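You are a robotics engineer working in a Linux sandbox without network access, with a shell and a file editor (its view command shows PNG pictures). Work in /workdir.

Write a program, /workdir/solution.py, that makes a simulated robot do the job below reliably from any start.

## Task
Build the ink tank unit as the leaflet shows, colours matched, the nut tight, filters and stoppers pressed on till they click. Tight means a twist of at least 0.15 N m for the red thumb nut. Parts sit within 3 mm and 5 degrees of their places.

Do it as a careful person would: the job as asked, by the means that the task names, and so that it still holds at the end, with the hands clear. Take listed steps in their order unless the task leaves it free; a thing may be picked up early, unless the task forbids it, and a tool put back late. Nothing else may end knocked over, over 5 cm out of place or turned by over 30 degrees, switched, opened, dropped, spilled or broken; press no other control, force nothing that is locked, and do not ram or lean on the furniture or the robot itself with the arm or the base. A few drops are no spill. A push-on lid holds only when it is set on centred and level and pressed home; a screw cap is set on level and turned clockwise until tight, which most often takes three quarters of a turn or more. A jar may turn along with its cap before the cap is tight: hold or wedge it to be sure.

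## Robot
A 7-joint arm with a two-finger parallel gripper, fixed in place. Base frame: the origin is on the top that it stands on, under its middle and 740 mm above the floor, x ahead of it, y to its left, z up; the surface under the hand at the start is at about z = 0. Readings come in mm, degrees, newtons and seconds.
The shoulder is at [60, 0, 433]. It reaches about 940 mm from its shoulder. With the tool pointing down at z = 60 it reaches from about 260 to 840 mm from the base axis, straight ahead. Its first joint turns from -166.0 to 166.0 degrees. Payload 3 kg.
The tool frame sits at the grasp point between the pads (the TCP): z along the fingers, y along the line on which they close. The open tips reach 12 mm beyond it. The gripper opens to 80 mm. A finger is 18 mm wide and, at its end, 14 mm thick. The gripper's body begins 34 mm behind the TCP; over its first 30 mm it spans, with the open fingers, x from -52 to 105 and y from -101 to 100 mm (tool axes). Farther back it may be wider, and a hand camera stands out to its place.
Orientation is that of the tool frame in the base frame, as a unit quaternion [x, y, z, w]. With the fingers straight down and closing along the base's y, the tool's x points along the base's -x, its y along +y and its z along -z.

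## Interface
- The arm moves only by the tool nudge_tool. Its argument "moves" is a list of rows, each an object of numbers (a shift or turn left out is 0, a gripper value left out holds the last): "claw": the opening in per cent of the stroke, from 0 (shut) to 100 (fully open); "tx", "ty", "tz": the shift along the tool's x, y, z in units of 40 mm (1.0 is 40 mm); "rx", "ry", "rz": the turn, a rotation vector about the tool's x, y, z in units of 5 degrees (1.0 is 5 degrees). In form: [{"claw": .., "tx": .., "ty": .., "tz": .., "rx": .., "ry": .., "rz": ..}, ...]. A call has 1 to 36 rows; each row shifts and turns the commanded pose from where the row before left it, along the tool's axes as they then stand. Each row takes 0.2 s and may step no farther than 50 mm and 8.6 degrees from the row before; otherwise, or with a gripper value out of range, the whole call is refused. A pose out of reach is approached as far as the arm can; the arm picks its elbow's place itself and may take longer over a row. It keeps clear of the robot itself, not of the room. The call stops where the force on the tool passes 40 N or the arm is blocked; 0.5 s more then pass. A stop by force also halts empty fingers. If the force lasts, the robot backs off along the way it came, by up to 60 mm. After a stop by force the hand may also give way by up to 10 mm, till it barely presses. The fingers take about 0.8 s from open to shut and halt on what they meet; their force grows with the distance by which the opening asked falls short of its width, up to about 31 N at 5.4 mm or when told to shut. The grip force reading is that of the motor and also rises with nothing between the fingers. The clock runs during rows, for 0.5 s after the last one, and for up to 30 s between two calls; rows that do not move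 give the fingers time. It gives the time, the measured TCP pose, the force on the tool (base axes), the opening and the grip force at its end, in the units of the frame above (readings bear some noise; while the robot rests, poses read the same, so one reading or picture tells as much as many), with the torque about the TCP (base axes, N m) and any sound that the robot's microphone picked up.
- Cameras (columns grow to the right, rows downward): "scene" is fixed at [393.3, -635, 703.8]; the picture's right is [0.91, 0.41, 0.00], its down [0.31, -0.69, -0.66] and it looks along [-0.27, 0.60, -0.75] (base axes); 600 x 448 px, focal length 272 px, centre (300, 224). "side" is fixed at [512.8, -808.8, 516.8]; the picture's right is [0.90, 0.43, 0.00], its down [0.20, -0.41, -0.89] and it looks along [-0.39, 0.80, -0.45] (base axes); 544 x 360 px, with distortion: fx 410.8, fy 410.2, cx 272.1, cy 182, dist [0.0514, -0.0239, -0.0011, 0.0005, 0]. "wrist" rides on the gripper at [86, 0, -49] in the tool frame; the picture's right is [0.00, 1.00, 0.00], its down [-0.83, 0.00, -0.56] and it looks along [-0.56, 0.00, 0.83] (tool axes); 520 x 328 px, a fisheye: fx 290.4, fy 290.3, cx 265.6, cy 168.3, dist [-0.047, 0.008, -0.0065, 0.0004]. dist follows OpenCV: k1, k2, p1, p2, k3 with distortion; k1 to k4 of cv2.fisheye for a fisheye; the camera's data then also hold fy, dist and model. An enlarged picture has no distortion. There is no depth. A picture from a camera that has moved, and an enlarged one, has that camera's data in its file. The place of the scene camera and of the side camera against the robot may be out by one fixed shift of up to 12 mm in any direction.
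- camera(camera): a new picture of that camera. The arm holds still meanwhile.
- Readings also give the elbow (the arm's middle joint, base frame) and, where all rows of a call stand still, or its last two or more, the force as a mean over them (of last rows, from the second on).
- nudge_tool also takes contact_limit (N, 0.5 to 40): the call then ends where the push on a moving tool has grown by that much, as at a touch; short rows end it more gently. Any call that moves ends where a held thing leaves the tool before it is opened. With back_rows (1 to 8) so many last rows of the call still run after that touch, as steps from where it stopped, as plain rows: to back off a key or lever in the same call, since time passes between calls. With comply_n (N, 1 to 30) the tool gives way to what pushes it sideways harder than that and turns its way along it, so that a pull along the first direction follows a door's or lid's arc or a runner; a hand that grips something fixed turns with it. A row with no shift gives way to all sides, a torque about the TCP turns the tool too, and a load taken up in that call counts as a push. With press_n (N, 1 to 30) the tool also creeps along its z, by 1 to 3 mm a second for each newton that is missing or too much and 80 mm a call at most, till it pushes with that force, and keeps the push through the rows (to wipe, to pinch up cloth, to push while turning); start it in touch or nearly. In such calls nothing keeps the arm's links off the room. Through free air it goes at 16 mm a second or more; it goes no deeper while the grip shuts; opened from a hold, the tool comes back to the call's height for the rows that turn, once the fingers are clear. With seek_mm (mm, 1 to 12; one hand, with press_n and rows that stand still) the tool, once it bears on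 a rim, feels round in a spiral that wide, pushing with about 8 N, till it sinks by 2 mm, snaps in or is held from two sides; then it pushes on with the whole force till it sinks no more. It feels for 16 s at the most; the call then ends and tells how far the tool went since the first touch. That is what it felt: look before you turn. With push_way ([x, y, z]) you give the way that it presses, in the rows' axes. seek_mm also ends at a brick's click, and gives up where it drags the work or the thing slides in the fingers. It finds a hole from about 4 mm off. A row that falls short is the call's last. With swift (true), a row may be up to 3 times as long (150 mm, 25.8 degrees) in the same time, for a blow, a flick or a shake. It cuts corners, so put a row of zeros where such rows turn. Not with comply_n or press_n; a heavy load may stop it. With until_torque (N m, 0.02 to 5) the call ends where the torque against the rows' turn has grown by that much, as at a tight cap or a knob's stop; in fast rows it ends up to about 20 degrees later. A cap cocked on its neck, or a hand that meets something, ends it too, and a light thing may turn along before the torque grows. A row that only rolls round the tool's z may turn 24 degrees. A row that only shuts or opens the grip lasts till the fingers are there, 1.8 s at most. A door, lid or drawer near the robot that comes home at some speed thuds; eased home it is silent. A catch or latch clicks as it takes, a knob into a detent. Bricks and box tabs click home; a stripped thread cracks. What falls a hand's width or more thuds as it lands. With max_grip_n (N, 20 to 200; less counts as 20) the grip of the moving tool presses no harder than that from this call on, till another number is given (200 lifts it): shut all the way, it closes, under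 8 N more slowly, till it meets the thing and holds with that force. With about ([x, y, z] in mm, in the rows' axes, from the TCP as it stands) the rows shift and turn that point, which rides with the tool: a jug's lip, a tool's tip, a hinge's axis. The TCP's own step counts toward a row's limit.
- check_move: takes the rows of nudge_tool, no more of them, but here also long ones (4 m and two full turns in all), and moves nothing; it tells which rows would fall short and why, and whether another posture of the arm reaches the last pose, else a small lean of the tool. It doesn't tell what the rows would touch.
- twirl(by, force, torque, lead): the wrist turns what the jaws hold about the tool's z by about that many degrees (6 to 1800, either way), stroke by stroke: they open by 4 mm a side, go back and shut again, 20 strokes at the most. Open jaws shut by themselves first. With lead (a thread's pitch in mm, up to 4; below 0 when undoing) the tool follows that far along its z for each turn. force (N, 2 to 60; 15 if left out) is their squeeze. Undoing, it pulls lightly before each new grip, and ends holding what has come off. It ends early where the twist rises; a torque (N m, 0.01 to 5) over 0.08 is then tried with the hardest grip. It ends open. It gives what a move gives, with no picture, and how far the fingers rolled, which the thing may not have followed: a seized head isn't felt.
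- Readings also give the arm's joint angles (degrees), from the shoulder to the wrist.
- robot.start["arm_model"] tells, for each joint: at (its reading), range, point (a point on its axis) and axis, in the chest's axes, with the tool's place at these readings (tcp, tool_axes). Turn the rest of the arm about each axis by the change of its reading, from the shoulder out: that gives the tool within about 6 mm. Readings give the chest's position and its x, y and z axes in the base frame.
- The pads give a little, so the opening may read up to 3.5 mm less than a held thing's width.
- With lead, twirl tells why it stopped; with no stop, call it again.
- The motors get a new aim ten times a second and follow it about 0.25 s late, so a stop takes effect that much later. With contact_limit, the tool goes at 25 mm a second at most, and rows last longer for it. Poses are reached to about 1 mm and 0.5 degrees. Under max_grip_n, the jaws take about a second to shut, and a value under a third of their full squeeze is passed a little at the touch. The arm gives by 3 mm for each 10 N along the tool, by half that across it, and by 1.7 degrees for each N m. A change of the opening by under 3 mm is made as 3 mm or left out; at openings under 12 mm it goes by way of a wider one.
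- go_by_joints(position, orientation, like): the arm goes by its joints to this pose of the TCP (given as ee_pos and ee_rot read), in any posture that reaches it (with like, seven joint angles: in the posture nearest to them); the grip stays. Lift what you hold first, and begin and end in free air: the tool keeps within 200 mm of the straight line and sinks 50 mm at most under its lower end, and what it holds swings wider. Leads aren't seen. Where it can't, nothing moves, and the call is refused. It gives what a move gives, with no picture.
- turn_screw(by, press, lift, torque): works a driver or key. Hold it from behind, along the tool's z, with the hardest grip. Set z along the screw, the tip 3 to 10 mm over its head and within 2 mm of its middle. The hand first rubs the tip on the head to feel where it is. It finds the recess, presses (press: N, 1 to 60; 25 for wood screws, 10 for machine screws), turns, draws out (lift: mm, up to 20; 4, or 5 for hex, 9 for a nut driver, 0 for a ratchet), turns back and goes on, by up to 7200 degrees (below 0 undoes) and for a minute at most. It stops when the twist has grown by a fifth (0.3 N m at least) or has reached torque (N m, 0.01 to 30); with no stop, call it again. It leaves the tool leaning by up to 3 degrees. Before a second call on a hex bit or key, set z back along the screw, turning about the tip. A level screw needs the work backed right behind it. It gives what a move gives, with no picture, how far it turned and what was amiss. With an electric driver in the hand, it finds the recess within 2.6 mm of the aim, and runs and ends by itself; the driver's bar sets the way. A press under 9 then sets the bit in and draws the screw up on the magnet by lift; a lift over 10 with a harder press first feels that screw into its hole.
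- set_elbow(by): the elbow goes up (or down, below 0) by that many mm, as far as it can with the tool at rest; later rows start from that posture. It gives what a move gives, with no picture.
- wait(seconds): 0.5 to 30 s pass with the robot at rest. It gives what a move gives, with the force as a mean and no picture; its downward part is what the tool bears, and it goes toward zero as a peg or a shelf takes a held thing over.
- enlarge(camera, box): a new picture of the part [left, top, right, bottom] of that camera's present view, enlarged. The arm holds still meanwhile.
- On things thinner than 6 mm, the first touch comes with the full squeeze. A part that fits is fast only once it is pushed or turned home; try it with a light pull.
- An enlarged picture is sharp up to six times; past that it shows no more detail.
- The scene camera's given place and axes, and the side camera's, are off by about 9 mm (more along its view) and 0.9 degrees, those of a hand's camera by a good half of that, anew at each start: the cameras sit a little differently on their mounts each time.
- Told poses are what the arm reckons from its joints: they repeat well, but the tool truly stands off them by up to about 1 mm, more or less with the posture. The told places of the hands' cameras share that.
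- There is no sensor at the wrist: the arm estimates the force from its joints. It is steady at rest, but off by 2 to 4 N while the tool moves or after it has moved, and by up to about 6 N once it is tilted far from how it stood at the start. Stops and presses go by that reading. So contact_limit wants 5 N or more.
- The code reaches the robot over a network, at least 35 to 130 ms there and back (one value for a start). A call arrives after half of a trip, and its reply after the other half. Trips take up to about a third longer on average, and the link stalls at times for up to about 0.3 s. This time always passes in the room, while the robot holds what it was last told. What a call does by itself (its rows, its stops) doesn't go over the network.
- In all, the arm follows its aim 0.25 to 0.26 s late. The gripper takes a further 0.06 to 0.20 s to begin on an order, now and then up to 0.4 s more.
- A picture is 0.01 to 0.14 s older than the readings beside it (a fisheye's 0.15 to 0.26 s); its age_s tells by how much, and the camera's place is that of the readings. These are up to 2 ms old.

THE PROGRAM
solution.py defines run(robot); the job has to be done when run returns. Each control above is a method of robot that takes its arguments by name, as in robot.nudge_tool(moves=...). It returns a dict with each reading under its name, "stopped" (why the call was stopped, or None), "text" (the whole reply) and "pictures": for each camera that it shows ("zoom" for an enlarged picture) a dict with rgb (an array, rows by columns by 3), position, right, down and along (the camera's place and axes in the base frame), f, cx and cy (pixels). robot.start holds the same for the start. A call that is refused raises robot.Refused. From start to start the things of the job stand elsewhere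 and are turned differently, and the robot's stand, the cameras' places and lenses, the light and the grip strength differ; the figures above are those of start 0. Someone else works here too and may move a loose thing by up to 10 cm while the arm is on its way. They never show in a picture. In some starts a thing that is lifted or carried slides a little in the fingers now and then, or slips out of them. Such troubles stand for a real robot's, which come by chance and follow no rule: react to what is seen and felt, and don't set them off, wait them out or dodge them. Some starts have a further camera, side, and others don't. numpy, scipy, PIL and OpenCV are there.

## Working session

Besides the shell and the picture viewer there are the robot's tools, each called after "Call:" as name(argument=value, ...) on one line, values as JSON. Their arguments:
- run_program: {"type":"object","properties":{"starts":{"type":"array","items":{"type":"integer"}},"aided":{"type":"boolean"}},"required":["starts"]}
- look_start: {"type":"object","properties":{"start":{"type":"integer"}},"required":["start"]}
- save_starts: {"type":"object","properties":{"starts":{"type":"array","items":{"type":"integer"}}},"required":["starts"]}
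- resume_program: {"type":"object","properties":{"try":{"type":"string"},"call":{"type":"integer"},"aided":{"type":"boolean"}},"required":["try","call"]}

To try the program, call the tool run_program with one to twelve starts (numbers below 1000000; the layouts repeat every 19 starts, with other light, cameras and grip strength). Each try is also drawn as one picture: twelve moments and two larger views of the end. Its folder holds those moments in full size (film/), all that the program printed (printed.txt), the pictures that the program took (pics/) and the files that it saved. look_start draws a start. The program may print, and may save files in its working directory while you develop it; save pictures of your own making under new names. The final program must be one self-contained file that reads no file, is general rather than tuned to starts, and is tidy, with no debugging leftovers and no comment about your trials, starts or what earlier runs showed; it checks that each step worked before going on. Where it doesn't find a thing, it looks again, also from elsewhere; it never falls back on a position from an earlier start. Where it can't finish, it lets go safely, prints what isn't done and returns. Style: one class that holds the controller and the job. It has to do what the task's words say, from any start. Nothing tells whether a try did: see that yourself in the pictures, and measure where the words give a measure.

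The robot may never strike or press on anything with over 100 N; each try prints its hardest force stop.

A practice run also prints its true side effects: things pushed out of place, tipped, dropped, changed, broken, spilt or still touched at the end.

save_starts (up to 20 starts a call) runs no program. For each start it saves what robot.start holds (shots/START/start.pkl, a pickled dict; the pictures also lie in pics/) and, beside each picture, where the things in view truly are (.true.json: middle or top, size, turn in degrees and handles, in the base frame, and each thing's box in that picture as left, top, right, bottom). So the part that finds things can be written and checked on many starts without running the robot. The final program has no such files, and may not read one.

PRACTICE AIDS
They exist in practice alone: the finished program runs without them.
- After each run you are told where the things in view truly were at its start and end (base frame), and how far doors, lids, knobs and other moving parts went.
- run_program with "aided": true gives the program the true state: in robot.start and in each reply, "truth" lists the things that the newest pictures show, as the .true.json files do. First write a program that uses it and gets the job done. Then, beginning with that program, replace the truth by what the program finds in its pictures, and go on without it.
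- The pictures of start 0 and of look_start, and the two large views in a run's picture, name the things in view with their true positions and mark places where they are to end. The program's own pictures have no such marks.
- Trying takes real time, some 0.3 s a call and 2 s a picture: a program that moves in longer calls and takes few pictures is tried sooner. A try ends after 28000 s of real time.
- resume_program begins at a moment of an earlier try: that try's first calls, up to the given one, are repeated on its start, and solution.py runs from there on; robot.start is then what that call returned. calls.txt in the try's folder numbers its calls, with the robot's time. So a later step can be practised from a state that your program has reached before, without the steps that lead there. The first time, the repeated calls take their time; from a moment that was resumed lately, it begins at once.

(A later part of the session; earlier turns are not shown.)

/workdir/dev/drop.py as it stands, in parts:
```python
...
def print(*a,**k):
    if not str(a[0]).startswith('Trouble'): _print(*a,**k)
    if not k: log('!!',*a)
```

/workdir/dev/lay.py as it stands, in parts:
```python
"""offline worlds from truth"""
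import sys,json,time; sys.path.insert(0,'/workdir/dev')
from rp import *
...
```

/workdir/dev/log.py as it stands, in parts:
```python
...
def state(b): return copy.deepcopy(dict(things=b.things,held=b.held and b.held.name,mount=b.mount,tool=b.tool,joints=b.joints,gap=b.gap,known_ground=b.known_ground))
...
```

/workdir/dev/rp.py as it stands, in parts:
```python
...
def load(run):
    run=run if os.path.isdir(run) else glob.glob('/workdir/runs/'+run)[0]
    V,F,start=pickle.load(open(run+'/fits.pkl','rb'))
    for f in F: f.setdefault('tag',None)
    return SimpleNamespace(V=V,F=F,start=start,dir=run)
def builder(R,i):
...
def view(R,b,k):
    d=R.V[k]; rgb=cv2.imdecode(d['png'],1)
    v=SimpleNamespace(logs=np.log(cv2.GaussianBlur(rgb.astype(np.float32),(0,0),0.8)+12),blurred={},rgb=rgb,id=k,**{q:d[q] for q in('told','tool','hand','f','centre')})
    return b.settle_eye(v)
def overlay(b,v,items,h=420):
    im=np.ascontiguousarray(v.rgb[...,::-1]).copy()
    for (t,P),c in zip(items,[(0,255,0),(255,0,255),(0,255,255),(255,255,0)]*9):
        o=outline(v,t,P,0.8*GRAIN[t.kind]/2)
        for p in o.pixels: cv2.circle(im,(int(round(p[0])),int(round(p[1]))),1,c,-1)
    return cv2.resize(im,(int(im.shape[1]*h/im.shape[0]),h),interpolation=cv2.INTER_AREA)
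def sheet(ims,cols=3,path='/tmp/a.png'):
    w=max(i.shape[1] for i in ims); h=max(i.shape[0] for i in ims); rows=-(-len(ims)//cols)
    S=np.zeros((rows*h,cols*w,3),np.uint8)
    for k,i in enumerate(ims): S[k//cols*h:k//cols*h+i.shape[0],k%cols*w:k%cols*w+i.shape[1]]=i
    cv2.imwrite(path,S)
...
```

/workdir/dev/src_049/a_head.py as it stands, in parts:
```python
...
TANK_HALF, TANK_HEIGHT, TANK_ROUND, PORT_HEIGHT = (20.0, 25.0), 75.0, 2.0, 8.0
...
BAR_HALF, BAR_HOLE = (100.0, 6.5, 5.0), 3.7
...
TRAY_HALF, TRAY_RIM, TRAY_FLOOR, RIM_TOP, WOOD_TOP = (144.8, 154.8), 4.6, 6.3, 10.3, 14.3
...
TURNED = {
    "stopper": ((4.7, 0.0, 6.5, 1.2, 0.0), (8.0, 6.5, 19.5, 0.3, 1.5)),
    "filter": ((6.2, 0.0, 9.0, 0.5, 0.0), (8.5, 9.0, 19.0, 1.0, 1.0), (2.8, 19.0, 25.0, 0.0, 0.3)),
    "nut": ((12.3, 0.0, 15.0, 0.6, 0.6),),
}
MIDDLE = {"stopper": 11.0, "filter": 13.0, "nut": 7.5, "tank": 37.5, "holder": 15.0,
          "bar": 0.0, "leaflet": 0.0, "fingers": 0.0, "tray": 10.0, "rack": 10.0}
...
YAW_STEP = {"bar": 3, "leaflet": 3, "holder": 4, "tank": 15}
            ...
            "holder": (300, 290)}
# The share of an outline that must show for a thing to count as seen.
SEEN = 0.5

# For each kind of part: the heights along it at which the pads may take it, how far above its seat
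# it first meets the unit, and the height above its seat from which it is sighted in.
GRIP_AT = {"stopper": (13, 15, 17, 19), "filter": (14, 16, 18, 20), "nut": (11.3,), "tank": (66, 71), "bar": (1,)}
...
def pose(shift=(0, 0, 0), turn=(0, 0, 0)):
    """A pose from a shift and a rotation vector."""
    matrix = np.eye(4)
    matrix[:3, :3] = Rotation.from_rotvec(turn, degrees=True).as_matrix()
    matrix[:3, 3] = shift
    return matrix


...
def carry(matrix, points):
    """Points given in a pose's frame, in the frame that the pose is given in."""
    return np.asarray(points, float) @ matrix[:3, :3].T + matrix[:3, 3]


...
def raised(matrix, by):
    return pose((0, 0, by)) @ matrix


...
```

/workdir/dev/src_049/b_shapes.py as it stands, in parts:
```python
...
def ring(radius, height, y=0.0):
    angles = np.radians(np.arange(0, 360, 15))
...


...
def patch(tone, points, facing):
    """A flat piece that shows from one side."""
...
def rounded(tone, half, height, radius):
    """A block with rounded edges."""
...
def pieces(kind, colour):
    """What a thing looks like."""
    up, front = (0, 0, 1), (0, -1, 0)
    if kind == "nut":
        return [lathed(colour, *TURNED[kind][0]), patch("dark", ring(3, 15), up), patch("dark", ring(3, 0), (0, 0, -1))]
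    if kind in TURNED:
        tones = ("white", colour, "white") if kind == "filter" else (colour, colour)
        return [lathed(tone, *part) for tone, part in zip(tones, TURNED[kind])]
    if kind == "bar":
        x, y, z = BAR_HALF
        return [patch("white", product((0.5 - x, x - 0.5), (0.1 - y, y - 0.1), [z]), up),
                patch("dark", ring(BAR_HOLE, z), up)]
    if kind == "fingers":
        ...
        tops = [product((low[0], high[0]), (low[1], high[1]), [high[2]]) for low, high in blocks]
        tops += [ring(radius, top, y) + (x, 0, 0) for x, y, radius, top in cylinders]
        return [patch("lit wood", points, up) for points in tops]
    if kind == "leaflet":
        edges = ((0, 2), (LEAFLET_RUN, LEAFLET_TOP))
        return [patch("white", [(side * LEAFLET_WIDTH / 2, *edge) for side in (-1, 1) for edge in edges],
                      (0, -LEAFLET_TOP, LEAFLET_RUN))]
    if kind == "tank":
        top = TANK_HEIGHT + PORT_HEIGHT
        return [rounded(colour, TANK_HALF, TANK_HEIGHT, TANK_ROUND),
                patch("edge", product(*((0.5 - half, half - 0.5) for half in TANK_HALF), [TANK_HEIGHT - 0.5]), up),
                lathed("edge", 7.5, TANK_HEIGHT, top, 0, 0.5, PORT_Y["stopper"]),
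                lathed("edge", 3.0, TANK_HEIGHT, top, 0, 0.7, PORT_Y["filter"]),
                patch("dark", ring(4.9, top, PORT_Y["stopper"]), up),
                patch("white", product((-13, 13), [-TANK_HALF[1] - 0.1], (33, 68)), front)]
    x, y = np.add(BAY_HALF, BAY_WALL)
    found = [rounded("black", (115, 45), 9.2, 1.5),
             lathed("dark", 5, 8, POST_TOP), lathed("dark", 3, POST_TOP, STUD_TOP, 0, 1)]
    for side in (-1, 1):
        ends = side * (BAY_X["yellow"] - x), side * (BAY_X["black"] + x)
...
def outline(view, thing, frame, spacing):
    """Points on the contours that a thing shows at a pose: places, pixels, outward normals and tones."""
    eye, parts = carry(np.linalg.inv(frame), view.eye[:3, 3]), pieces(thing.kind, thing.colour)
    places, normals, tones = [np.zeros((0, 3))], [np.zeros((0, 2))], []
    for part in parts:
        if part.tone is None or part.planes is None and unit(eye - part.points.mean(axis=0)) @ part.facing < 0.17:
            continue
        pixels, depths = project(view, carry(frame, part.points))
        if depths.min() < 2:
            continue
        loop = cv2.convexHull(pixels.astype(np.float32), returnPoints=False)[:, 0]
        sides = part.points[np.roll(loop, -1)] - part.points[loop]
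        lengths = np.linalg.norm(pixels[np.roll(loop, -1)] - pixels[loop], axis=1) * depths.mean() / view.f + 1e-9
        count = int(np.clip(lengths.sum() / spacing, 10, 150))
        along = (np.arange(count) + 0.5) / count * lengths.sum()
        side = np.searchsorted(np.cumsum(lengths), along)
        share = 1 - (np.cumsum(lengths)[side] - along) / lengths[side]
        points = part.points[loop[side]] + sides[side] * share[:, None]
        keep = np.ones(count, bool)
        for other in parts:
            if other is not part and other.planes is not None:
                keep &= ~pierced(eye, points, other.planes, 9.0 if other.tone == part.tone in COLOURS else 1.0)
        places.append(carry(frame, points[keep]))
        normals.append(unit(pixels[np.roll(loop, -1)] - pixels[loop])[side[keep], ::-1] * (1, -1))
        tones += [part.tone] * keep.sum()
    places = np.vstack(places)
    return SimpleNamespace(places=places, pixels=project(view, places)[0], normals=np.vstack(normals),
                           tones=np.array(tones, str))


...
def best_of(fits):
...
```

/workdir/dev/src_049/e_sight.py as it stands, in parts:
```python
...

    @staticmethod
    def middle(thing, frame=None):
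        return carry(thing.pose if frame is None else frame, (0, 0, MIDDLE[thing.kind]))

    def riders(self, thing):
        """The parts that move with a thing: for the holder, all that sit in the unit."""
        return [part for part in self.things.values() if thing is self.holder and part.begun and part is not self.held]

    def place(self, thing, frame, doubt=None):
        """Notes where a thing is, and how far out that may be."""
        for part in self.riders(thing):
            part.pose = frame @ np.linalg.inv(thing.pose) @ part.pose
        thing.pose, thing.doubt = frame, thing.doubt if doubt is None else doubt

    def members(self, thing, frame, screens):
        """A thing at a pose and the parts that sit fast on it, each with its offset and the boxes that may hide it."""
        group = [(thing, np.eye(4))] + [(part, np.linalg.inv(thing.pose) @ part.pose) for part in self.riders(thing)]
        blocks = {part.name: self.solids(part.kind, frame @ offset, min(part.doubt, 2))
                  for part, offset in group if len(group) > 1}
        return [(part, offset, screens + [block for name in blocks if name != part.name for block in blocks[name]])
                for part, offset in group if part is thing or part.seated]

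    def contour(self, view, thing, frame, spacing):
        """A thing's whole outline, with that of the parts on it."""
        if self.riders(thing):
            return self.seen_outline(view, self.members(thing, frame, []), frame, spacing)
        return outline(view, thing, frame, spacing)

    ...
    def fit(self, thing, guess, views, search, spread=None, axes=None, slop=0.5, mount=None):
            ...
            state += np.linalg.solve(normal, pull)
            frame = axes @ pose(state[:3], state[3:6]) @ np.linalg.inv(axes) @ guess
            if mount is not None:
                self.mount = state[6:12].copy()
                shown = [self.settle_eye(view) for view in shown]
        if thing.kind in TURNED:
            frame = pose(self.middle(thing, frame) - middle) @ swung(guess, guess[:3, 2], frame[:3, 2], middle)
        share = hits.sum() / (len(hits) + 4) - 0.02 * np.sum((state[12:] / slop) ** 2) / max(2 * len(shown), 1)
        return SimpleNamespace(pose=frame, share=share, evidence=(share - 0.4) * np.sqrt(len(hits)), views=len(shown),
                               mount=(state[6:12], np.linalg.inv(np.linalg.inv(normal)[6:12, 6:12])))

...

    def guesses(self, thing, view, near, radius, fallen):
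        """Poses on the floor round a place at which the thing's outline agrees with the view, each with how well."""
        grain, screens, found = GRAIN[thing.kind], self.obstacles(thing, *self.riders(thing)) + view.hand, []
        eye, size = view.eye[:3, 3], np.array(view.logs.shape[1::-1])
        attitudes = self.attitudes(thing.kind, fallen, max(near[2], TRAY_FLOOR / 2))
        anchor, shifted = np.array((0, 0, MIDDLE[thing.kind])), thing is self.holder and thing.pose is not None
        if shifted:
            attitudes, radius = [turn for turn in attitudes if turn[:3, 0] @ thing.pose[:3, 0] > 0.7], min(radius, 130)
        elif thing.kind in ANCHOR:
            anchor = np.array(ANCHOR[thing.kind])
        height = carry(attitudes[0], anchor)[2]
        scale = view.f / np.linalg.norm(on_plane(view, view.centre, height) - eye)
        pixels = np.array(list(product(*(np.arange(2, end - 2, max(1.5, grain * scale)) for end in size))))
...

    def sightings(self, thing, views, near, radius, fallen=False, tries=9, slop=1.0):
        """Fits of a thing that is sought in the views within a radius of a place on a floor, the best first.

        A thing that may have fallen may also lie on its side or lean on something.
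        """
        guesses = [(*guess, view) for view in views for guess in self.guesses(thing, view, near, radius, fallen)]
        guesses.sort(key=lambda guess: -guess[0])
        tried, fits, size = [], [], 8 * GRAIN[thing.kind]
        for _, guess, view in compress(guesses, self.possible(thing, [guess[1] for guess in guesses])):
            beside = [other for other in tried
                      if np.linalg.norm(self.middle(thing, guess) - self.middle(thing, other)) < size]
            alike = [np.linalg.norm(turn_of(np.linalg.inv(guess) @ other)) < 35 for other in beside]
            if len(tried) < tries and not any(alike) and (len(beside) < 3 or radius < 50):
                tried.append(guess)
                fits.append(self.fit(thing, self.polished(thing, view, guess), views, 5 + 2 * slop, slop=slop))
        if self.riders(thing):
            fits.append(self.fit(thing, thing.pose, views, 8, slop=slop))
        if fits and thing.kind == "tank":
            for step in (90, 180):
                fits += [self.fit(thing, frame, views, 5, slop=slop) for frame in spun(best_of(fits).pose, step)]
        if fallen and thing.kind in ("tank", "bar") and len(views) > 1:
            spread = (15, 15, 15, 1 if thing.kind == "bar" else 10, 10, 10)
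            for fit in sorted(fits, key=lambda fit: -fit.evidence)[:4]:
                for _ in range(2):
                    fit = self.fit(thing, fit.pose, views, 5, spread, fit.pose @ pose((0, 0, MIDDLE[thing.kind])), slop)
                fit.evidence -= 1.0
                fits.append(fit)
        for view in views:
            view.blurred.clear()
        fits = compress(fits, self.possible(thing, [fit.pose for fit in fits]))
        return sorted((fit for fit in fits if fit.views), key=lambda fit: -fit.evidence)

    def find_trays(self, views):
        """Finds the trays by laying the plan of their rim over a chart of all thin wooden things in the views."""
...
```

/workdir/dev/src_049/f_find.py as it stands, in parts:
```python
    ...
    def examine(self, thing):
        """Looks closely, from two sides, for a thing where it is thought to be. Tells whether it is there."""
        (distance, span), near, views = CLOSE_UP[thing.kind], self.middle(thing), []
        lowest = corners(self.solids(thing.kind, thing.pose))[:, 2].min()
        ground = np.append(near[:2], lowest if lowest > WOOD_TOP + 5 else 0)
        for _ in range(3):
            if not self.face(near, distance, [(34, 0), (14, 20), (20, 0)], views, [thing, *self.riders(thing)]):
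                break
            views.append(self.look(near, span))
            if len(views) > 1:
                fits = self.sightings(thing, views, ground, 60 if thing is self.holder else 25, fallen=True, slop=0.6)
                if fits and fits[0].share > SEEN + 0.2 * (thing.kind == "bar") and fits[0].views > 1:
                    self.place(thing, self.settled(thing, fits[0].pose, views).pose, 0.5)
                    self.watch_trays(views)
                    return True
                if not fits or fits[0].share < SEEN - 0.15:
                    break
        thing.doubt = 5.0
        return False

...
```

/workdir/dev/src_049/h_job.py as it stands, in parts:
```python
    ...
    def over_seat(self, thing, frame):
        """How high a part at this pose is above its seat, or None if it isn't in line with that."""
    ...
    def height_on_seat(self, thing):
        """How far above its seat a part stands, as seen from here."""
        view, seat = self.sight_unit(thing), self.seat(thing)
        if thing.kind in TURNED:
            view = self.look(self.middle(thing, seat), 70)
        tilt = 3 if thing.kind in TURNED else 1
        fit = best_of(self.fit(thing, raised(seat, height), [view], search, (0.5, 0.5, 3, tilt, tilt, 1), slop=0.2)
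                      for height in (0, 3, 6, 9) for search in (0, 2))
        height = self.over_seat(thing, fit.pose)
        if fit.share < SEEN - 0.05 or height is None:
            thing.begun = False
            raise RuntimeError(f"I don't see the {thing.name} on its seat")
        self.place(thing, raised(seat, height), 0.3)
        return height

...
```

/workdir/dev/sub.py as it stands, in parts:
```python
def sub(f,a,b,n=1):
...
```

View /tmp/a109.png

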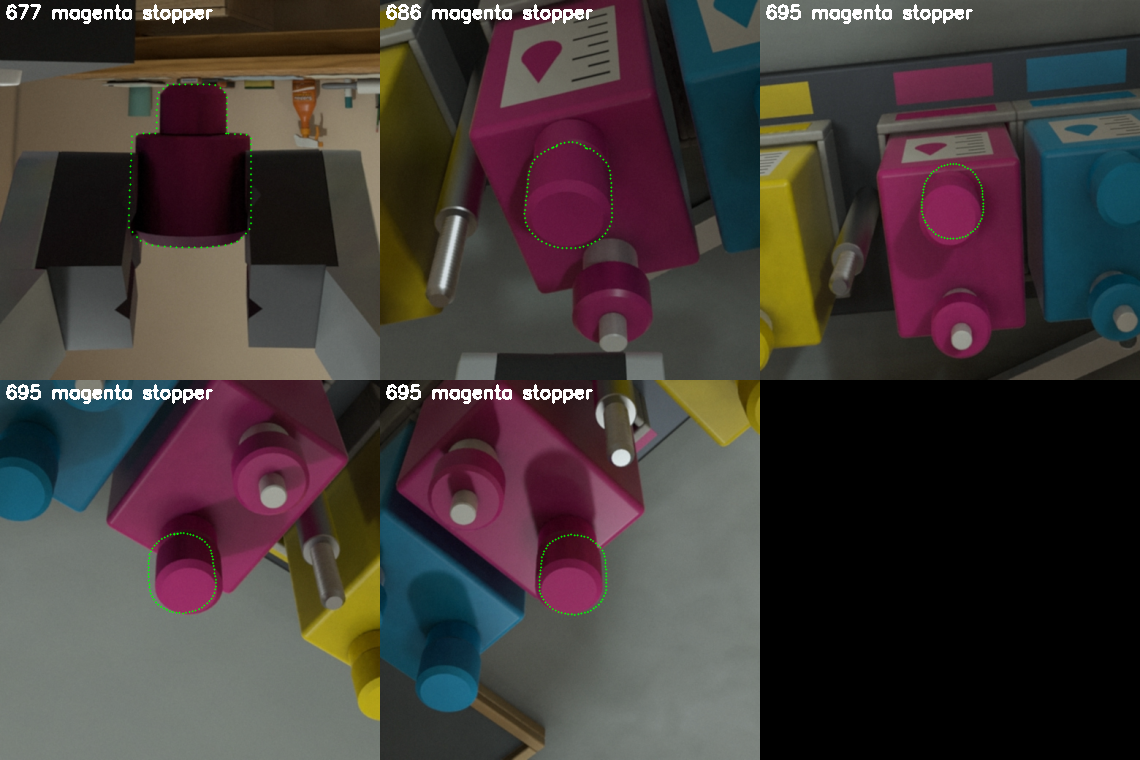

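```bash
cd /workdir; for d in runs/04[4-9]*; do grep -H "height_on_seat.*\(stopper\|filter\)" $d/log.txt | awk 'NR%8==1' | cut -c1-120; done; echo; grep -c "heard: snap" runs/04[6-9]*/log.txt | awk -F: '{s+=$2} END{print s}'; du -sh runs; df -h /workdir | tail -1
```

```text
runs/044_start10/log.txt:  fit253 height_on_seat cyan filter share 0.85 ev 4.9 moved [-0.3  0.5  0.5] [-0.  -0.2  0. ] e
runs/045_start31/log.txt:  fit232 height_on_seat yellow filter share 0.73 ev 3.3 moved [0.1 0.2 1.3] [-0.7  0.3 -0. ] er
runs/045_start44/log.txt:  fit267 height_on_seat yellow filter share 0.67 ev 2.9 moved [-0.1 -0.   1.5] [ 0.3 -0.1 -0. ]
runs/045_start8/log.txt:  fit225 height_on_seat yellow filter share 0.75 ev 3.6 moved [ 0.  -0.2  1.5] [-0.  -0.2  0. ] 
runs/046_start64/log.txt:  fit324 height_on_seat yellow stopper share 0.89 ev 3.9 moved [-0.  -0.2  1.4] [-0.1 -0.6  0. 
runs/046_start66/log.txt:  fit233 height_on_seat yellow filter share 0.71 ev 3.1 moved [0.1 0.1 1.4] [-0.5  0.4 -0. ] 
runs/046_start71/log.txt:  fit276 height_on_seat black filter share 0.83 ev 4.0 moved [ 0.2 -0.2 -0.2] [-0.5  0.7  0. ] 
runs/046_start71/log.txt:  fit287 height_on_seat black filter share 0.85 ev 4.3 moved [ 0.3 -0.2 -0.1] [-0.3  0.6 -0. ] 
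runs/046_start71/log.txt:  fit298 height_on_seat black filter share 0.87 ev 4.4 moved [ 0.3 -0.2 -0.2] [-0.1  0.5 -0. ] 
runs/046_start72/log.txt:  fit246 height_on_seat yellow filter share 0.71 ev 3.1 moved [-0.2 -0.3  1.1] [ 0.4  0.1 -0. ]
runs/046_start74/log.txt:  fit369 height_on_seat yellow stopper share 0.91 ev 4.0 moved [ 0.1 -0.   0.5] [-0.1 -0.3 -0. 
runs/046_start75/log.txt:  fit362 height_on_seat black stopper share 0.86 ev 3.8 moved [-0.  -0.3  1.5] [-0.6  0.1 -0. ]
runs/047_start83/log.txt:  fit291 height_on_seat cyan stopper share 0.79 ev 3.0 moved [-0.2 -0.1  1.4] [ 1.7 -0.4 -0. ] 
runs/047_start83/log.txt:  fit302 height_on_seat cyan stopper share 0.77 ev 2.9 moved [-0.2 -0.3  1.2] [ 1.1  0.2 -0. ] 
runs/048_start81/log.txt:  fit280 height_on_seat black filter share 0.89 ev 5.2 moved [-0.2 -0.3  1.5] [-0.5 -0.1 -0. ] 
runs/048_start96/log.txt:  fit230 height_on_seat black filter share 0.87 ev 4.6 moved [ 0.2 -0.1  1.4] [-0.8  0.1  0. ] 
runs/049_start105/log.txt:  fit464 height_on_seat cyan stopper share 0.79 ev 3.1 moved [ 0.2 -0.2  1. ] [0.1 2.  0. ] 
runs/049_start106/log.txt:  fit344 height_on_seat cyan filter share 0.84 ev 4.7 moved [-0.4  0.3  0.9] [-0.2 -0.4  0. ] 
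runs/049_start106/log.txt:  fit378 height_on_seat magenta filter share 0.80 ev 4.2 moved [ 0.4 -0.3  1.4] [ 0.1  0.2 -0.
runs/049_start106/log.txt:  fit433 height_on_seat black filter share 0.89 ev 5.1 moved [-0.  -0.1  1. ] [0.2 0.6 0. ] 
runs/049_start106/log.txt:  fit528 height_on_seat cyan stopper share 0.66 ev 2.0 moved [-0.1 -0.1  1.3] [ 0.   0.3 -0. ]
runs/049_start109/log.txt:  fit296 height_on_seat cyan filter share 0.88 ev 5.1 moved [0.1 0.2 1.3] [-0.   0.2 -0. ] 
runs/049_start109/log.txt:  fit433 height_on_seat magenta filter share 0.82 ev 4.4 moved [0.4 0.1 1.1] [-0.3  0.2  0. ] 
runs/049_start109/log.txt:  fit474 height_on_seat yellow filter share 0.79 ev 4.2 moved [0.5 0.4 0.4] [-0.2  0.2 -0. ] 
runs/049_start109/log.txt:  fit610 height_on_seat yellow stopper share 0.49 ev 0.7 moved [0.1 0.3 2. ] [1.1 0.2 0. ] 
runs/049_start109/log.txt:  fit686 height_on_seat magenta stopper share 0.23 ev -1.3 moved [ 0.1 -0.1  2.7] [ 0.1 -0.   
runs/049_start109/log.txt:  fit735 height_on_seat magenta stopper share 0.26 ev -1.1 moved [ 0.1 -0.1  2.2] [0.3 0.4 0. 
runs/049_start109/log.txt:  fit751 height_on_seat magenta stopper share 0.25 ev -1.1 moved [ 0.1 -0.2  2.1] [0.3 0.4 0. 
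runs/049_start118/log.txt:  fit247 height_on_seat cyan filter share 0.86 ev 4.9 moved [-0.2 -0.   1.3] [-0.  -0.2  0. ] 
runs/049_start118/log.txt:  fit301 height_on_seat yellow filter share 0.78 ev 4.1 moved [0.1 0.2 1.2] [-0.3  0.1  0. ] 
runs/049_start118/log.txt:  fit432 height_on_seat cyan stopper share 0.57 ev 1.3 moved [0.2 0.3 1.9] [0.4 0.8 0. ] 
runs/049_start118/log.txt:  fit573 height_on_seat black stopper share 0.60 ev 1.6 moved [-0.  -0.3  1.5] [-0.5 -0.4  0. 
runs/049_start119/log.txt:  fit296 height_on_seat cyan filter share 0.76 ev 3.8 moved [-0.5  0.1  1.3] [-0.5 -0.3 -0. ] 
runs/049_start119/log.txt:  fit343 height_on_seat magenta filter share 0.75 ev 3.7 moved [-0.3 -0.1  1.3] [-0.5 -0.2  0.
runs/049_start119/log.txt:  fit410 height_on_seat black filter share 0.84 ev 4.7 moved [-0.2 -0.   1. ] [-1.   0.3 -0. ]
runs/049_start119/log.txt:  fit597 height_on_seat magenta stopper share 0.73 ev 2.6 moved [-0.1 -0.2  1.5] [-0.2  0.7 -0

341
7.7G	runs
/dev/vda        252G  9.1G   73G  12% /
```

```bash
cd /workdir; cat dev/sub.py; python3 - <<'E'
import sys; sys.path.insert(0,'dev')
from sub import *
sub('B','''    eye, parts = carry(np.linalg.inv(frame), view.eye[:3, 3]), pieces(thing.kind, thing.colour)
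''','''    on_own_colour = thing.kind == "stopper" and thing.begun
    eye = carry(np.linalg.inv(frame), view.eye[:3, 3])
    parts = pieces(thing.kind, "edge" if on_own_colour else thing.colour)
''')
E
cat > /tmp/t.py <<'E'
import sys; sys.path.insert(0,'/workdir/dev')
from rp import *
C={'046_start64':[324],'046_start74':[369],'046_start75':[362],'047_start83':[291,302],'049_start105':[464],'049_start106':[528,344,378,433],'049_start109':[610,686,735,296,433,474],'049_start118':[432,573,247,301],'049_start119':[597,296,343,410]}
for run,ids in C.items():
    R=load(run)
    for i in ids:
        f=R.F[i]; b=builder(R,i); t=b.things[f['name'].replace('filter','stopper')]; v=view(R,b,f['views'][0]); out=[]
        seat=b.seat(t)
        for begun in (False,True):
            t.begun=begun
            fit=best_of(b.fit(t, raised(seat, height), [v], search, (0.5, 0.5, 3, 3, 3, 1), slop=0.2) for height in (0, 3, 6, 9) for search in (0, 2))
            out.append('%.2f/%.1f h %s'%(fit.share,fit.evidence,b.over_seat(t,fit.pose) and round(b.over_seat(t,fit.pose),1)))
        print(run,i,f['name'],'POS' if 'stopper' in f['name'] else 'neg',out)
E
python3 /tmp/t.py
```

```text
def sub(f,a,b,n=1):
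    f='/workdir/src/'+{'A':'a_head','B':'b_shapes','C':'c_motion','D':'d_look','E':'e_sight','F':'f_find','G':'g_plan','H':'h_job'}[f]+'.py'
    s=open(f).read(); assert s.count(a)>=1,(f,a); assert n==0 or s.count(a)==1,('many',f,a); open(f,'w').write(s.replace(a,b))
046_start64 324 yellow stopper POS ['0.90/4.0 h 1.6', '0.87/3.9 h 1.6']
046_start74 369 yellow stopper POS ['0.91/4.0 h 0.5', '0.90/4.1 h 0.5']
046_start75 362 black stopper POS ['0.87/3.9 h 1.7', '0.88/4.1 h 1.7']
047_start83 291 cyan stopper POS ['0.79/3.1 h 1.6', '0.87/3.9 h 1.9']
047_start83 302 cyan stopper POS ['0.80/3.2 h 1.4', '0.86/3.9 h 1.7']
049_start105 464 cyan stopper POS ['0.79/3.2 h 1.2', '0.87/4.0 h 1.0']
049_start106 528 cyan stopper POS ['0.63/1.8 h 1.2', '0.89/4.1 h 1.3']
049_start106 344 cyan filter neg ['0.16/-1.4 h -7.0', '0.24/-1.0 h 2.8']
049_start106 378 magenta filter neg ['0.15/-2.3 h 6.3', '0.41/0.1 h 6.8']
049_start106 433 black filter neg ['0.38/-0.2 h 0.6', '0.52/0.8 h 0.1']
049_start109 610 yellow stopper POS ['0.53/1.0 h 2.1', '0.80/3.4 h 2.1']
049_start109 686 magenta stopper POS ['0.25/-1.2 h 3.1', '0.76/3.0 h 2.1']
049_start109 735 magenta stopper POS ['0.27/-1.1 h 2.5', '0.75/3.0 h 2.2']
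049_start109 296 cyan filter neg ['0.08/-2.4 h 1.1', '0.27/-1.2 h 10.4']
049_start109 433 magenta filter neg ['0.01/-2.8 h 0.2', '0.31/-0.6 h -6.4']
049_start109 474 yellow filter neg ['0.11/-2.1 h -0.1', '0.36/-0.4 h 10.6']
049_start118 432 cyan stopper POS ['0.58/1.4 h 2.0', '0.66/2.1 h 2.0']
049_start118 573 black stopper POS ['0.63/1.8 h 1.6', '0.79/3.3 h 2.0']
049_start118 247 cyan filter neg ['0.16/-2.2 h 13.5', '0.19/-1.7 h 8.5']
049_start118 301 yellow filter neg ['0.08/-2.3 h 0.8', '0.25/-1.3 h 10.7']
049_start119 597 magenta stopper POS ['0.75/2.8 h 1.6', '0.85/3.8 h 1.8']
049_start119 296 cyan filter neg ['0.10/-2.0 h -5.0', '0.26/-1.2 h 5.4']
049_start119 343 magenta filter neg ['0.07/-2.2 h -4.6', '0.21/-1.5 h 2.3']
049_start119 410 black filter neg ['0.28/-0.7 h -5.8', '0.39/-0.1 h 1.2']
```

```bash
cd /workdir; python3 - <<'E'
import sys; sys.path.insert(0,'dev')
from sub import *
sub('H','''        if fit.share < SEEN - 0.05 or height is None:''','''        if fit.share < SEEN + (0.08 if thing.kind == "stopper" else -0.05) or height is None:''')
sub('A','''# The share of an outline that must show for a thing to count as seen.
SEEN = 0.5
''','''# The share of an outline that must show for a thing to count as seen.
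SEEN = 0.5
# How a thing may rest: as it was laid out, also fallen over, or leaning steeply on something.
LAID_OUT, FALLEN, LEANING = range(3)
''')
s=open('src/e_sight.py').read()
a=s.index('    @staticmethod\n    def attitudes'); b=s.index('    def guesses')
s=s[:a]+'''    @staticmethod
    def attitudes(kind, state, floor):
        """The poses in which a thing may rest on a floor, with its middle over the origin.

        Each rest is a turn, the middle's height and the span of headings that look different.
        """
        lying, step, fallen = (0, 90, 0), YAW_STEP.get(kind, 20), state == FALLEN
        if kind == "nut":
            rests = [((0, 0, 0), 7.5, 1)] + [(lying, 12, 180), ((0, 35, 0), 12, 360)] * fallen
        elif kind in TURNED:
            rests = [(lying, 8, 360), ((0, 0, 0), MIDDLE[kind], 1),
                     ((0, 180, 0), TURNED[kind][-1][2] - MIDDLE[kind], 1)]
            rests += [((0, slope, 0), 10, 360) for slope in (55, 130)] * fallen
        elif kind == "tank":
            axes = np.array([(0, 1, 0), (0, -1, 0), (1, 0, 0), (-1, 0, 0)])
            rests = [((0, 0, 0), MIDDLE[kind], 360)]
            rests += [(90 * axis, TANK_HALF[abs(axis[0])], 360) for axis in axes] * fallen
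            if state == LEANING:
                rests = [(slope * axis, 44, 360) for axis in axes for slope in (30, 60, 120, 150)]
        elif kind == "bar":
            rests = [((0, 0, 0), WOOD_TOP - 1, 180)] + [((0, 0, 0), BAR_HALF[2], 180)] * fallen
        else:
            rests = [((0, 0, 0), MIDDLE[kind] - floor, 360)]
        return [pose((0, 0, height + floor), (0, 0, yaw)) @ pose(turn=turn) @ pose((0, 0, -MIDDLE[kind]))
                for turn, height, span in rests for yaw in range(0, span, step)]

'''+s[b:]
open('src/e_sight.py','w').write(s)
sub('E','def guesses(self, thing, view, near, radius, fallen):','def guesses(self, thing, view, near, radius, state):')
sub('E','self.attitudes(thing.kind, fallen, max','self.attitudes(thing.kind, state, max')
sub('E','''    def sightings(self, thing, views, near, radius, fallen=False, tries=9, slop=1.0):
        """Fits of a thing that is sought in the views within a radius of a place on a floor, the best first.

        A thing that may have fallen may also lie on its side or lean on something.
        """
        guesses = [(*guess, view) for view in views for guess in self.guesses(thing, view, near, radius, fallen)]
''','''    def sightings(self, thing, views, near, radius, state=LAID_OUT, tries=9, slop=1.0):
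        """Fits of a thing that is sought in the views within a radius of a place on a floor, the best first.

        Where a fallen tank fits only poorly, it is also sought leaning.
        """
        guesses = [(*guess, view) for view in views for guess in self.guesses(thing, view, near, radius, state)]
''')
sub('E','''        if fallen and thing.kind in ("tank", "bar") and len(views) > 1:
''','''        if state == LEANING or state == FALLEN and thing.kind in ("tank", "bar") and len(views) > 1:
''')
sub('E','''                fits.append(fit)
        for view in views:
''','''                fits.append(fit)
        if state == FALLEN and thing.kind == "tank" and fits and best_of(fits).share < SEEN + 0.2:
            spot = self.middle(thing, best_of(fits).pose)[:2]
            for floor in {0, near[2]}:
                fits += self.sightings(thing, views, np.append(spot, floor), 45, LEANING, 12, slop)
        for view in views:
''')
sub('F','fallen=True','FALLEN',0)
E
cat > /tmp/t.py <<'E'
import sys,time; sys.path.insert(0,'/workdir/dev')
from rp import *
ims=[]
for run,ids in (('049_start105',(184,185,187,188,189)),('049_start113',(59,61,64,62))):
    R=load(run)
    for i in ids:
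        f=R.F[i]; b=builder(R,i); t=b.things[f['name']]; V=[view(R,b,k) for k in f['views']]
        kw=dict(f['kw']); kw['state']=int(kw.pop('fallen',0)); t0=time.time()
        F=b.sightings(t,V,*f['args'],**kw)
        print(run,i,['%.2f/%.1f'%(x.share,x.evidence) for x in F[:4]],b.middle(t,F[0].pose),[x.pose[:3,2].round(2).tolist() for x in F[:3]],'%.1fs'%(time.time()-t0))
        ims.append(overlay(b,V[-1],[(t,F[0].pose)],380))
sheet(ims,3,'/tmp/b.png')
E
python3 /tmp/t.py
```

```text
049_start105 184 ['0.67/1.9', '0.67/1.9', '0.65/1.8', '0.62/1.6'] [272.5 114.8  35.1] [[-0.01, 0.87, -0.49], [-0.01, 0.87, -0.49], [-0.01, 0.87, -0.49]] 10.1s
049_start105 185 ['0.69/2.3', '0.68/2.3', '0.68/2.3', '0.68/2.2'] [259.6 165.   61.4] [[1.0, 0.0, -0.01], [1.0, 0.0, -0.01], [1.0, 0.0, -0.01]] 4.8s
049_start105 187 ['0.90/7.0', '0.89/7.0', '0.90/6.1', '0.90/6.1'] [271.9 114.3  36.9] [[0.04, -0.89, -0.46], [0.04, -0.89, -0.46], [0.04, -0.89, -0.46]] 11.1s
049_start105 188 ['0.80/5.9', '0.79/5.7', '0.79/5.7', '0.48/0.6'] [272.  114.1  35.7] [[0.05, -0.89, -0.45], [0.05, -0.89, -0.45], [0.05, -0.89, -0.45]] 15.3s
049_start105 189 ['0.82/6.1', '0.82/6.1', '0.81/5.9', '0.72/4.8'] [271.4 115.1  36.5] [[0.03, -0.88, -0.47], [0.03, -0.88, -0.47], [0.04, -0.88, -0.47]] 7.2s
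049_start113 59 ['0.92/8.2', '0.92/8.2', '0.90/8.0', '0.92/7.2'] [278.8 300.3  40.3] [[-0.73, 0.0, -0.68], [-0.73, 0.0, -0.68], [-0.74, 0.0, -0.68]] 7.3s
049_start113 61 ['0.75/1.6', '0.74/1.5', '0.74/1.5', '0.57/1.2'] [278.5 300.9  38.6] [[-0.74, 0.01, -0.67], [-0.74, 0.01, -0.67], [-0.74, 0.01, -0.67]] 3.9s
049_start113 64 ['0.86/2.3', '0.85/2.3', '0.48/0.5', '0.47/0.5'] [278.6 300.5  37.4] [[-0.74, 0.0, -0.67], [-0.74, 0.0, -0.67], [-0.5, 0.02, -0.87]] 3.6s
049_start113 62 ['0.76/1.6', '0.75/1.6', '0.75/1.6', '0.75/1.6'] [278.6 300.9  38.3] [[-0.75, 0.01, -0.67], [-0.75, 0.01, -0.67], [-0.75, 0.01, -0.67]] 3.6s
```

View /tmp/b.png

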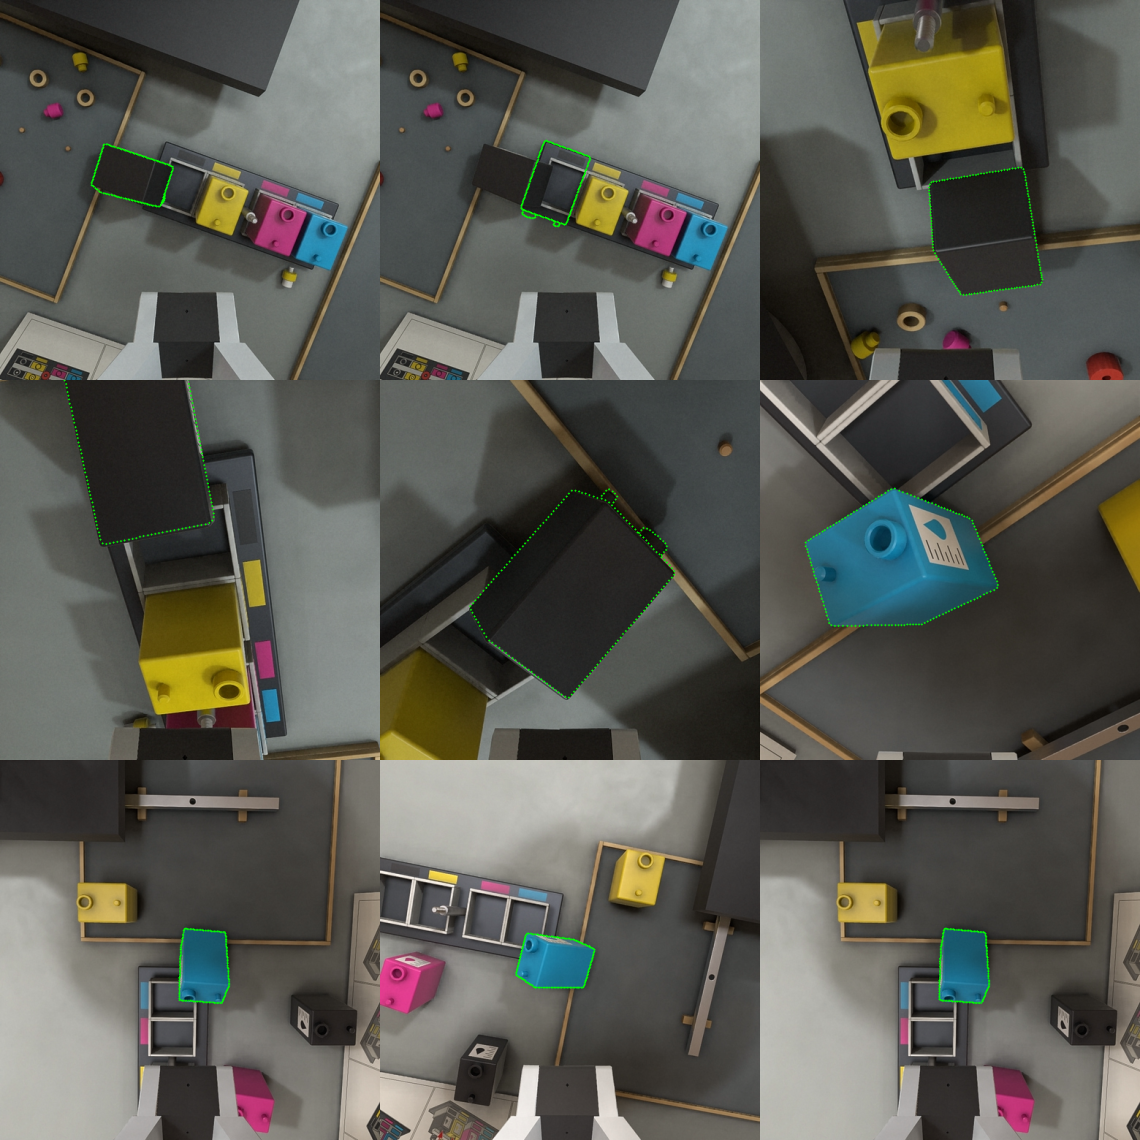

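```bash
cd /workdir; python3 - <<'E'
import sys; sys.path.insert(0,'dev')
from sub import *
sub('E','''        return SimpleNamespace(pose=frame, share=share, evidence=(share - 0.4) * np.sqrt(len(hits)), views=len(shown),
                               mount=(state[6:12], np.linalg.inv(np.linalg.inv(normal)[6:12, 6:12])))''','''        return SimpleNamespace(pose=frame, share=share, evidence=(share - 0.4) * np.sqrt(len(hits)), points=len(hits),
                               views=len(shown), mount=(state[6:12], np.linalg.inv(np.linalg.inv(normal)[6:12, 6:12])))''')
sub('E','''        if state == FALLEN and thing.kind == "tank" and fits and''','''        if state == LEANING and fits:
            fits = [self.right_way_round(thing, best_of(fits).pose, views, slop)]
        if state == FALLEN and thing.kind == "tank" and fits and''')
sub('E','''    def sightings(self''','''    def right_way_round(self, tank, frame, views, slop):
        """Of the fits of a tank's four poses with the same outline, the one that best explains its ports and label."""
        middle = pose((0, 0, MIDDLE["tank"]))
        flips = [frame @ middle @ pose(turn=turn) @ np.linalg.inv(middle) for turn in 180 * np.eye(4, 3)]
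        return max((self.fit(tank, flip, views, 3, slop=slop) for flip in flips),
                   key=lambda fit: (fit.share - SEEN + 0.1) * fit.points)

    def sightings(self''')
E
python3 /tmp/t.py
```

```text
049_start105 184 ['0.60/1.3', '0.59/1.3', '0.59/1.3', '0.59/1.2'] [273.9 112.2  25.4] [[-0.02, 1.0, 0.0], [-0.01, 1.0, 0.0], [-0.02, 1.0, 0.0]] 9.9s
049_start105 185 ['0.69/2.3', '0.68/2.3', '0.68/2.3', '0.68/2.2'] [259.6 165.   61.4] [[1.0, 0.0, -0.01], [1.0, 0.0, -0.01], [1.0, 0.0, -0.01]] 4.9s
049_start105 187 ['0.72/6.7', '0.40/0.0', '0.39/-0.1', '0.38/-0.3'] [272.  114.7  37.5] [[-0.04, 0.89, 0.46], [0.03, -1.0, 0.01], [-0.0, -1.0, 0.0]] 11.0s
049_start105 188 ['0.64/5.7', '0.28/-2.6', '0.24/-3.4', '0.21/-3.7'] [271.9 113.8  35.5] [[-0.04, 0.89, 0.45], [0.04, -1.0, 0.02], [0.02, -1.0, 0.03]] 15.4s
049_start105 189 ['0.71/6.1', '0.32/-1.3', '0.18/-3.9', '0.12/-4.8'] [271.6 114.9  37. ] [[-0.03, 0.88, 0.47], [-1.0, -0.03, -0.0], [-0.96, -0.27, 0.01]] 6.6s
049_start113 59 ['0.83/9.8', '0.14/-4.5', '0.13/-4.7', '-0.00/-7.0'] [279.1 300.   40.5] [[0.73, -0.01, 0.69], [0.93, -0.37, -0.01], [-0.5, -0.86, -0.01]] 6.7s
049_start113 61 ['0.74/3.6', '0.73/3.5', '0.28/-0.9', '0.25/-1.2'] [277.8 300.7  40. ] [[0.72, -0.01, 0.7], [0.72, -0.01, 0.7], [-0.07, -1.0, 0.0]] 3.6s
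049_start113 64 ['0.76/3.8', '0.76/3.8', '0.23/-1.4', '0.22/-1.4'] [278.1 300.   39.9] [[0.72, -0.01, 0.7], [0.72, -0.01, 0.7], [0.97, -0.23, -0.0]] 3.5s
049_start113 62 ['0.73/3.4', '0.43/0.3', '0.31/-0.7', '0.30/-0.8'] [277.8 300.8  39.7] [[0.72, -0.01, 0.69], [-0.45, 0.05, 0.89], [1.0, -0.07, -0.0]] 3.6s
```

```bash
cd /workdir; python3 - <<'E'
import sys; sys.path.insert(0,'dev')
from sub import *
sub('B','''        top = TANK_HEIGHT + PORT_HEIGHT
        return [rounded(colour, TANK_HALF, TANK_HEIGHT, TANK_ROUND),
                patch("edge", product(*((0.5 - half, half - 0.5) for half in TANK_HALF), [TANK_HEIGHT - 0.5]), up),
''','''        top, face = TANK_HEIGHT + PORT_HEIGHT, [(0.5 - half, half - 0.5) for half in TANK_HALF]
        return [rounded(colour, TANK_HALF, TANK_HEIGHT, TANK_ROUND),
                patch("edge", product(*face, [TANK_HEIGHT - 0.5]), up), patch("edge", product(*face, [0.5]), down),
''')
sub('B','up, front = (0, 0, 1), (0, -1, 0)','up, down, front = (0, 0, 1), (0, 0, -1), (0, -1, 0)')
sub('B','patch("dark", ring(3, 0), (0, 0, -1))','patch("dark", ring(3, 0), down)')
sub('E','(fit.share - SEEN + 0.1) * fit.points','(fit.share - SEEN) * fit.points')
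E
python3 /tmp/t.py
```

```text
049_start105 184 ['0.86/4.2', '0.60/1.3', '0.59/1.3', '0.59/1.3'] [272.5 114.7  35.7] [[0.05, -0.89, -0.45], [-0.02, 1.0, 0.0], [-0.01, 1.0, 0.0]] 10.3s
049_start105 185 ['0.69/2.3', '0.68/2.3', '0.68/2.3', '0.68/2.2'] [259.6 165.   61.4] [[1.0, 0.0, -0.01], [1.0, 0.0, -0.01], [1.0, 0.0, -0.01]] 4.8s
049_start105 187 ['0.89/8.9', '0.47/1.1', '0.40/0.0', '0.37/-0.6'] [272.  114.8  37.5] [[0.04, -0.89, -0.46], [0.03, -1.0, 0.07], [-0.0, -1.0, 0.09]] 13.2s
049_start105 188 ['0.79/8.0', '0.26/-3.2', '0.25/-3.2', '0.22/-3.7'] [272.  114.1  36.4] [[0.04, -0.89, -0.46], [-0.01, -0.85, -0.53], [0.03, -1.0, 0.08]] 17.2s
049_start105 189 ['0.37/-0.6', '0.34/-1.1', '0.32/-1.4', '0.32/-1.4'] [284.8  96.4  23.9] [[-1.0, -0.02, 0.0], [0.51, -0.65, -0.56], [-1.0, -0.03, -0.01]] 7.3s
049_start113 59 ['0.83/9.8', '0.14/-4.5', '0.13/-4.7', '0.10/-4.7'] [279.1 300.   40.5] [[0.73, -0.01, 0.69], [0.93, -0.37, -0.01], [-0.5, -0.86, -0.01]] 7.1s
049_start113 61 ['0.55/1.3', '0.54/1.3', '0.28/-0.9', '0.25/-1.2'] [279.6 301.5  37.9] [[-0.87, 0.06, -0.49], [0.46, -0.03, -0.89], [-0.07, -1.0, 0.0]] 4.2s
049_start113 64 ['0.76/3.8', '0.43/0.3', '0.23/-1.4', '0.22/-1.4'] [278.4 299.9  41.4] [[0.71, -0.01, 0.7], [-0.54, 0.07, -0.84], [0.97, -0.23, -0.0]] 4.2s
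049_start113 62 ['0.55/1.4', '0.55/1.3', '0.31/-0.7', '0.30/-0.8'] [273.5 296.9  98. ] [[0.45, -0.04, -0.89], [-0.87, 0.06, -0.49], [1.0, -0.07, -0.0]] 4.1s
```

```bash
cd /workdir; python3 - <<'E'
import sys; sys.path.insert(0,'dev')
from sub import *
sub('E','for slope in (30, 60, 120, 150)]','for slope in (25, 45, 65, 115, 135, 155)]')
sub('E','45, LEANING, 12, slop)','45, LEANING, 20, slop)')
E
python3 /tmp/t.py
```

```text
049_start105 184 ['0.86/4.2', '0.60/1.3', '0.59/1.3', '0.59/1.3'] [272.5 114.7  35.7] [[0.05, -0.89, -0.45], [-0.02, 1.0, 0.0], [-0.01, 1.0, 0.0]] 11.0s
049_start105 185 ['0.69/2.3', '0.68/2.3', '0.68/2.3', '0.68/2.2'] [259.6 165.   61.4] [[1.0, 0.0, -0.01], [1.0, 0.0, -0.01], [1.0, 0.0, -0.01]] 5.9s
049_start105 187 ['0.47/1.1', '0.40/0.0', '0.38/-1.3', '0.32/-1.4'] [275.  160.9  64.5] [[0.03, -1.0, 0.07], [-0.0, -1.0, 0.09], [-0.01, -1.0, 0.1]] 14.4s
049_start105 188 ['0.28/-2.8', '0.25/-3.2', '0.22/-3.7', '0.22/-3.7'] [262.8 115.8  78.4] [[0.36, 0.03, -0.93], [0.03, -1.0, 0.08], [0.03, -0.99, 0.11]] 22.0s
049_start105 189 ['0.82/8.0', '0.37/-0.6', '0.32/-1.4', '0.32/-1.4'] [271.5 115.1  37. ] [[0.03, -0.88, -0.48], [-1.0, -0.02, 0.0], [-1.0, -0.03, -0.01]] 9.0s
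049_start113 59 ['0.83/9.8', '0.14/-4.5', '0.13/-4.7', '0.10/-4.7'] [279.1 300.   40.5] [[0.73, -0.01, 0.69], [0.93, -0.37, -0.01], [-0.5, -0.86, -0.01]] 8.9s
049_start113 61 ['0.57/1.6', '0.49/0.8', '0.28/-0.9', '0.25/-1.2'] [273.5 297.1  97.6] [[0.45, -0.04, -0.89], [-0.91, 0.07, -0.4], [-0.07, -1.0, 0.0]] 4.9s
049_start113 64 ['0.76/3.8', '0.75/3.8', '0.23/-1.4', '0.22/-1.4'] [278.4 300.   41.6] [[0.71, -0.01, 0.71], [0.71, -0.01, 0.71], [0.97, -0.23, -0.0]] 4.9s
049_start113 62 ['0.64/2.5', '0.49/0.8', '0.31/-0.7', '0.30/-0.8'] [278.  301.4  41.6] [[0.7, -0.03, 0.71], [0.39, -0.01, -0.92], [1.0, -0.07, -0.0]] 5.1s
```

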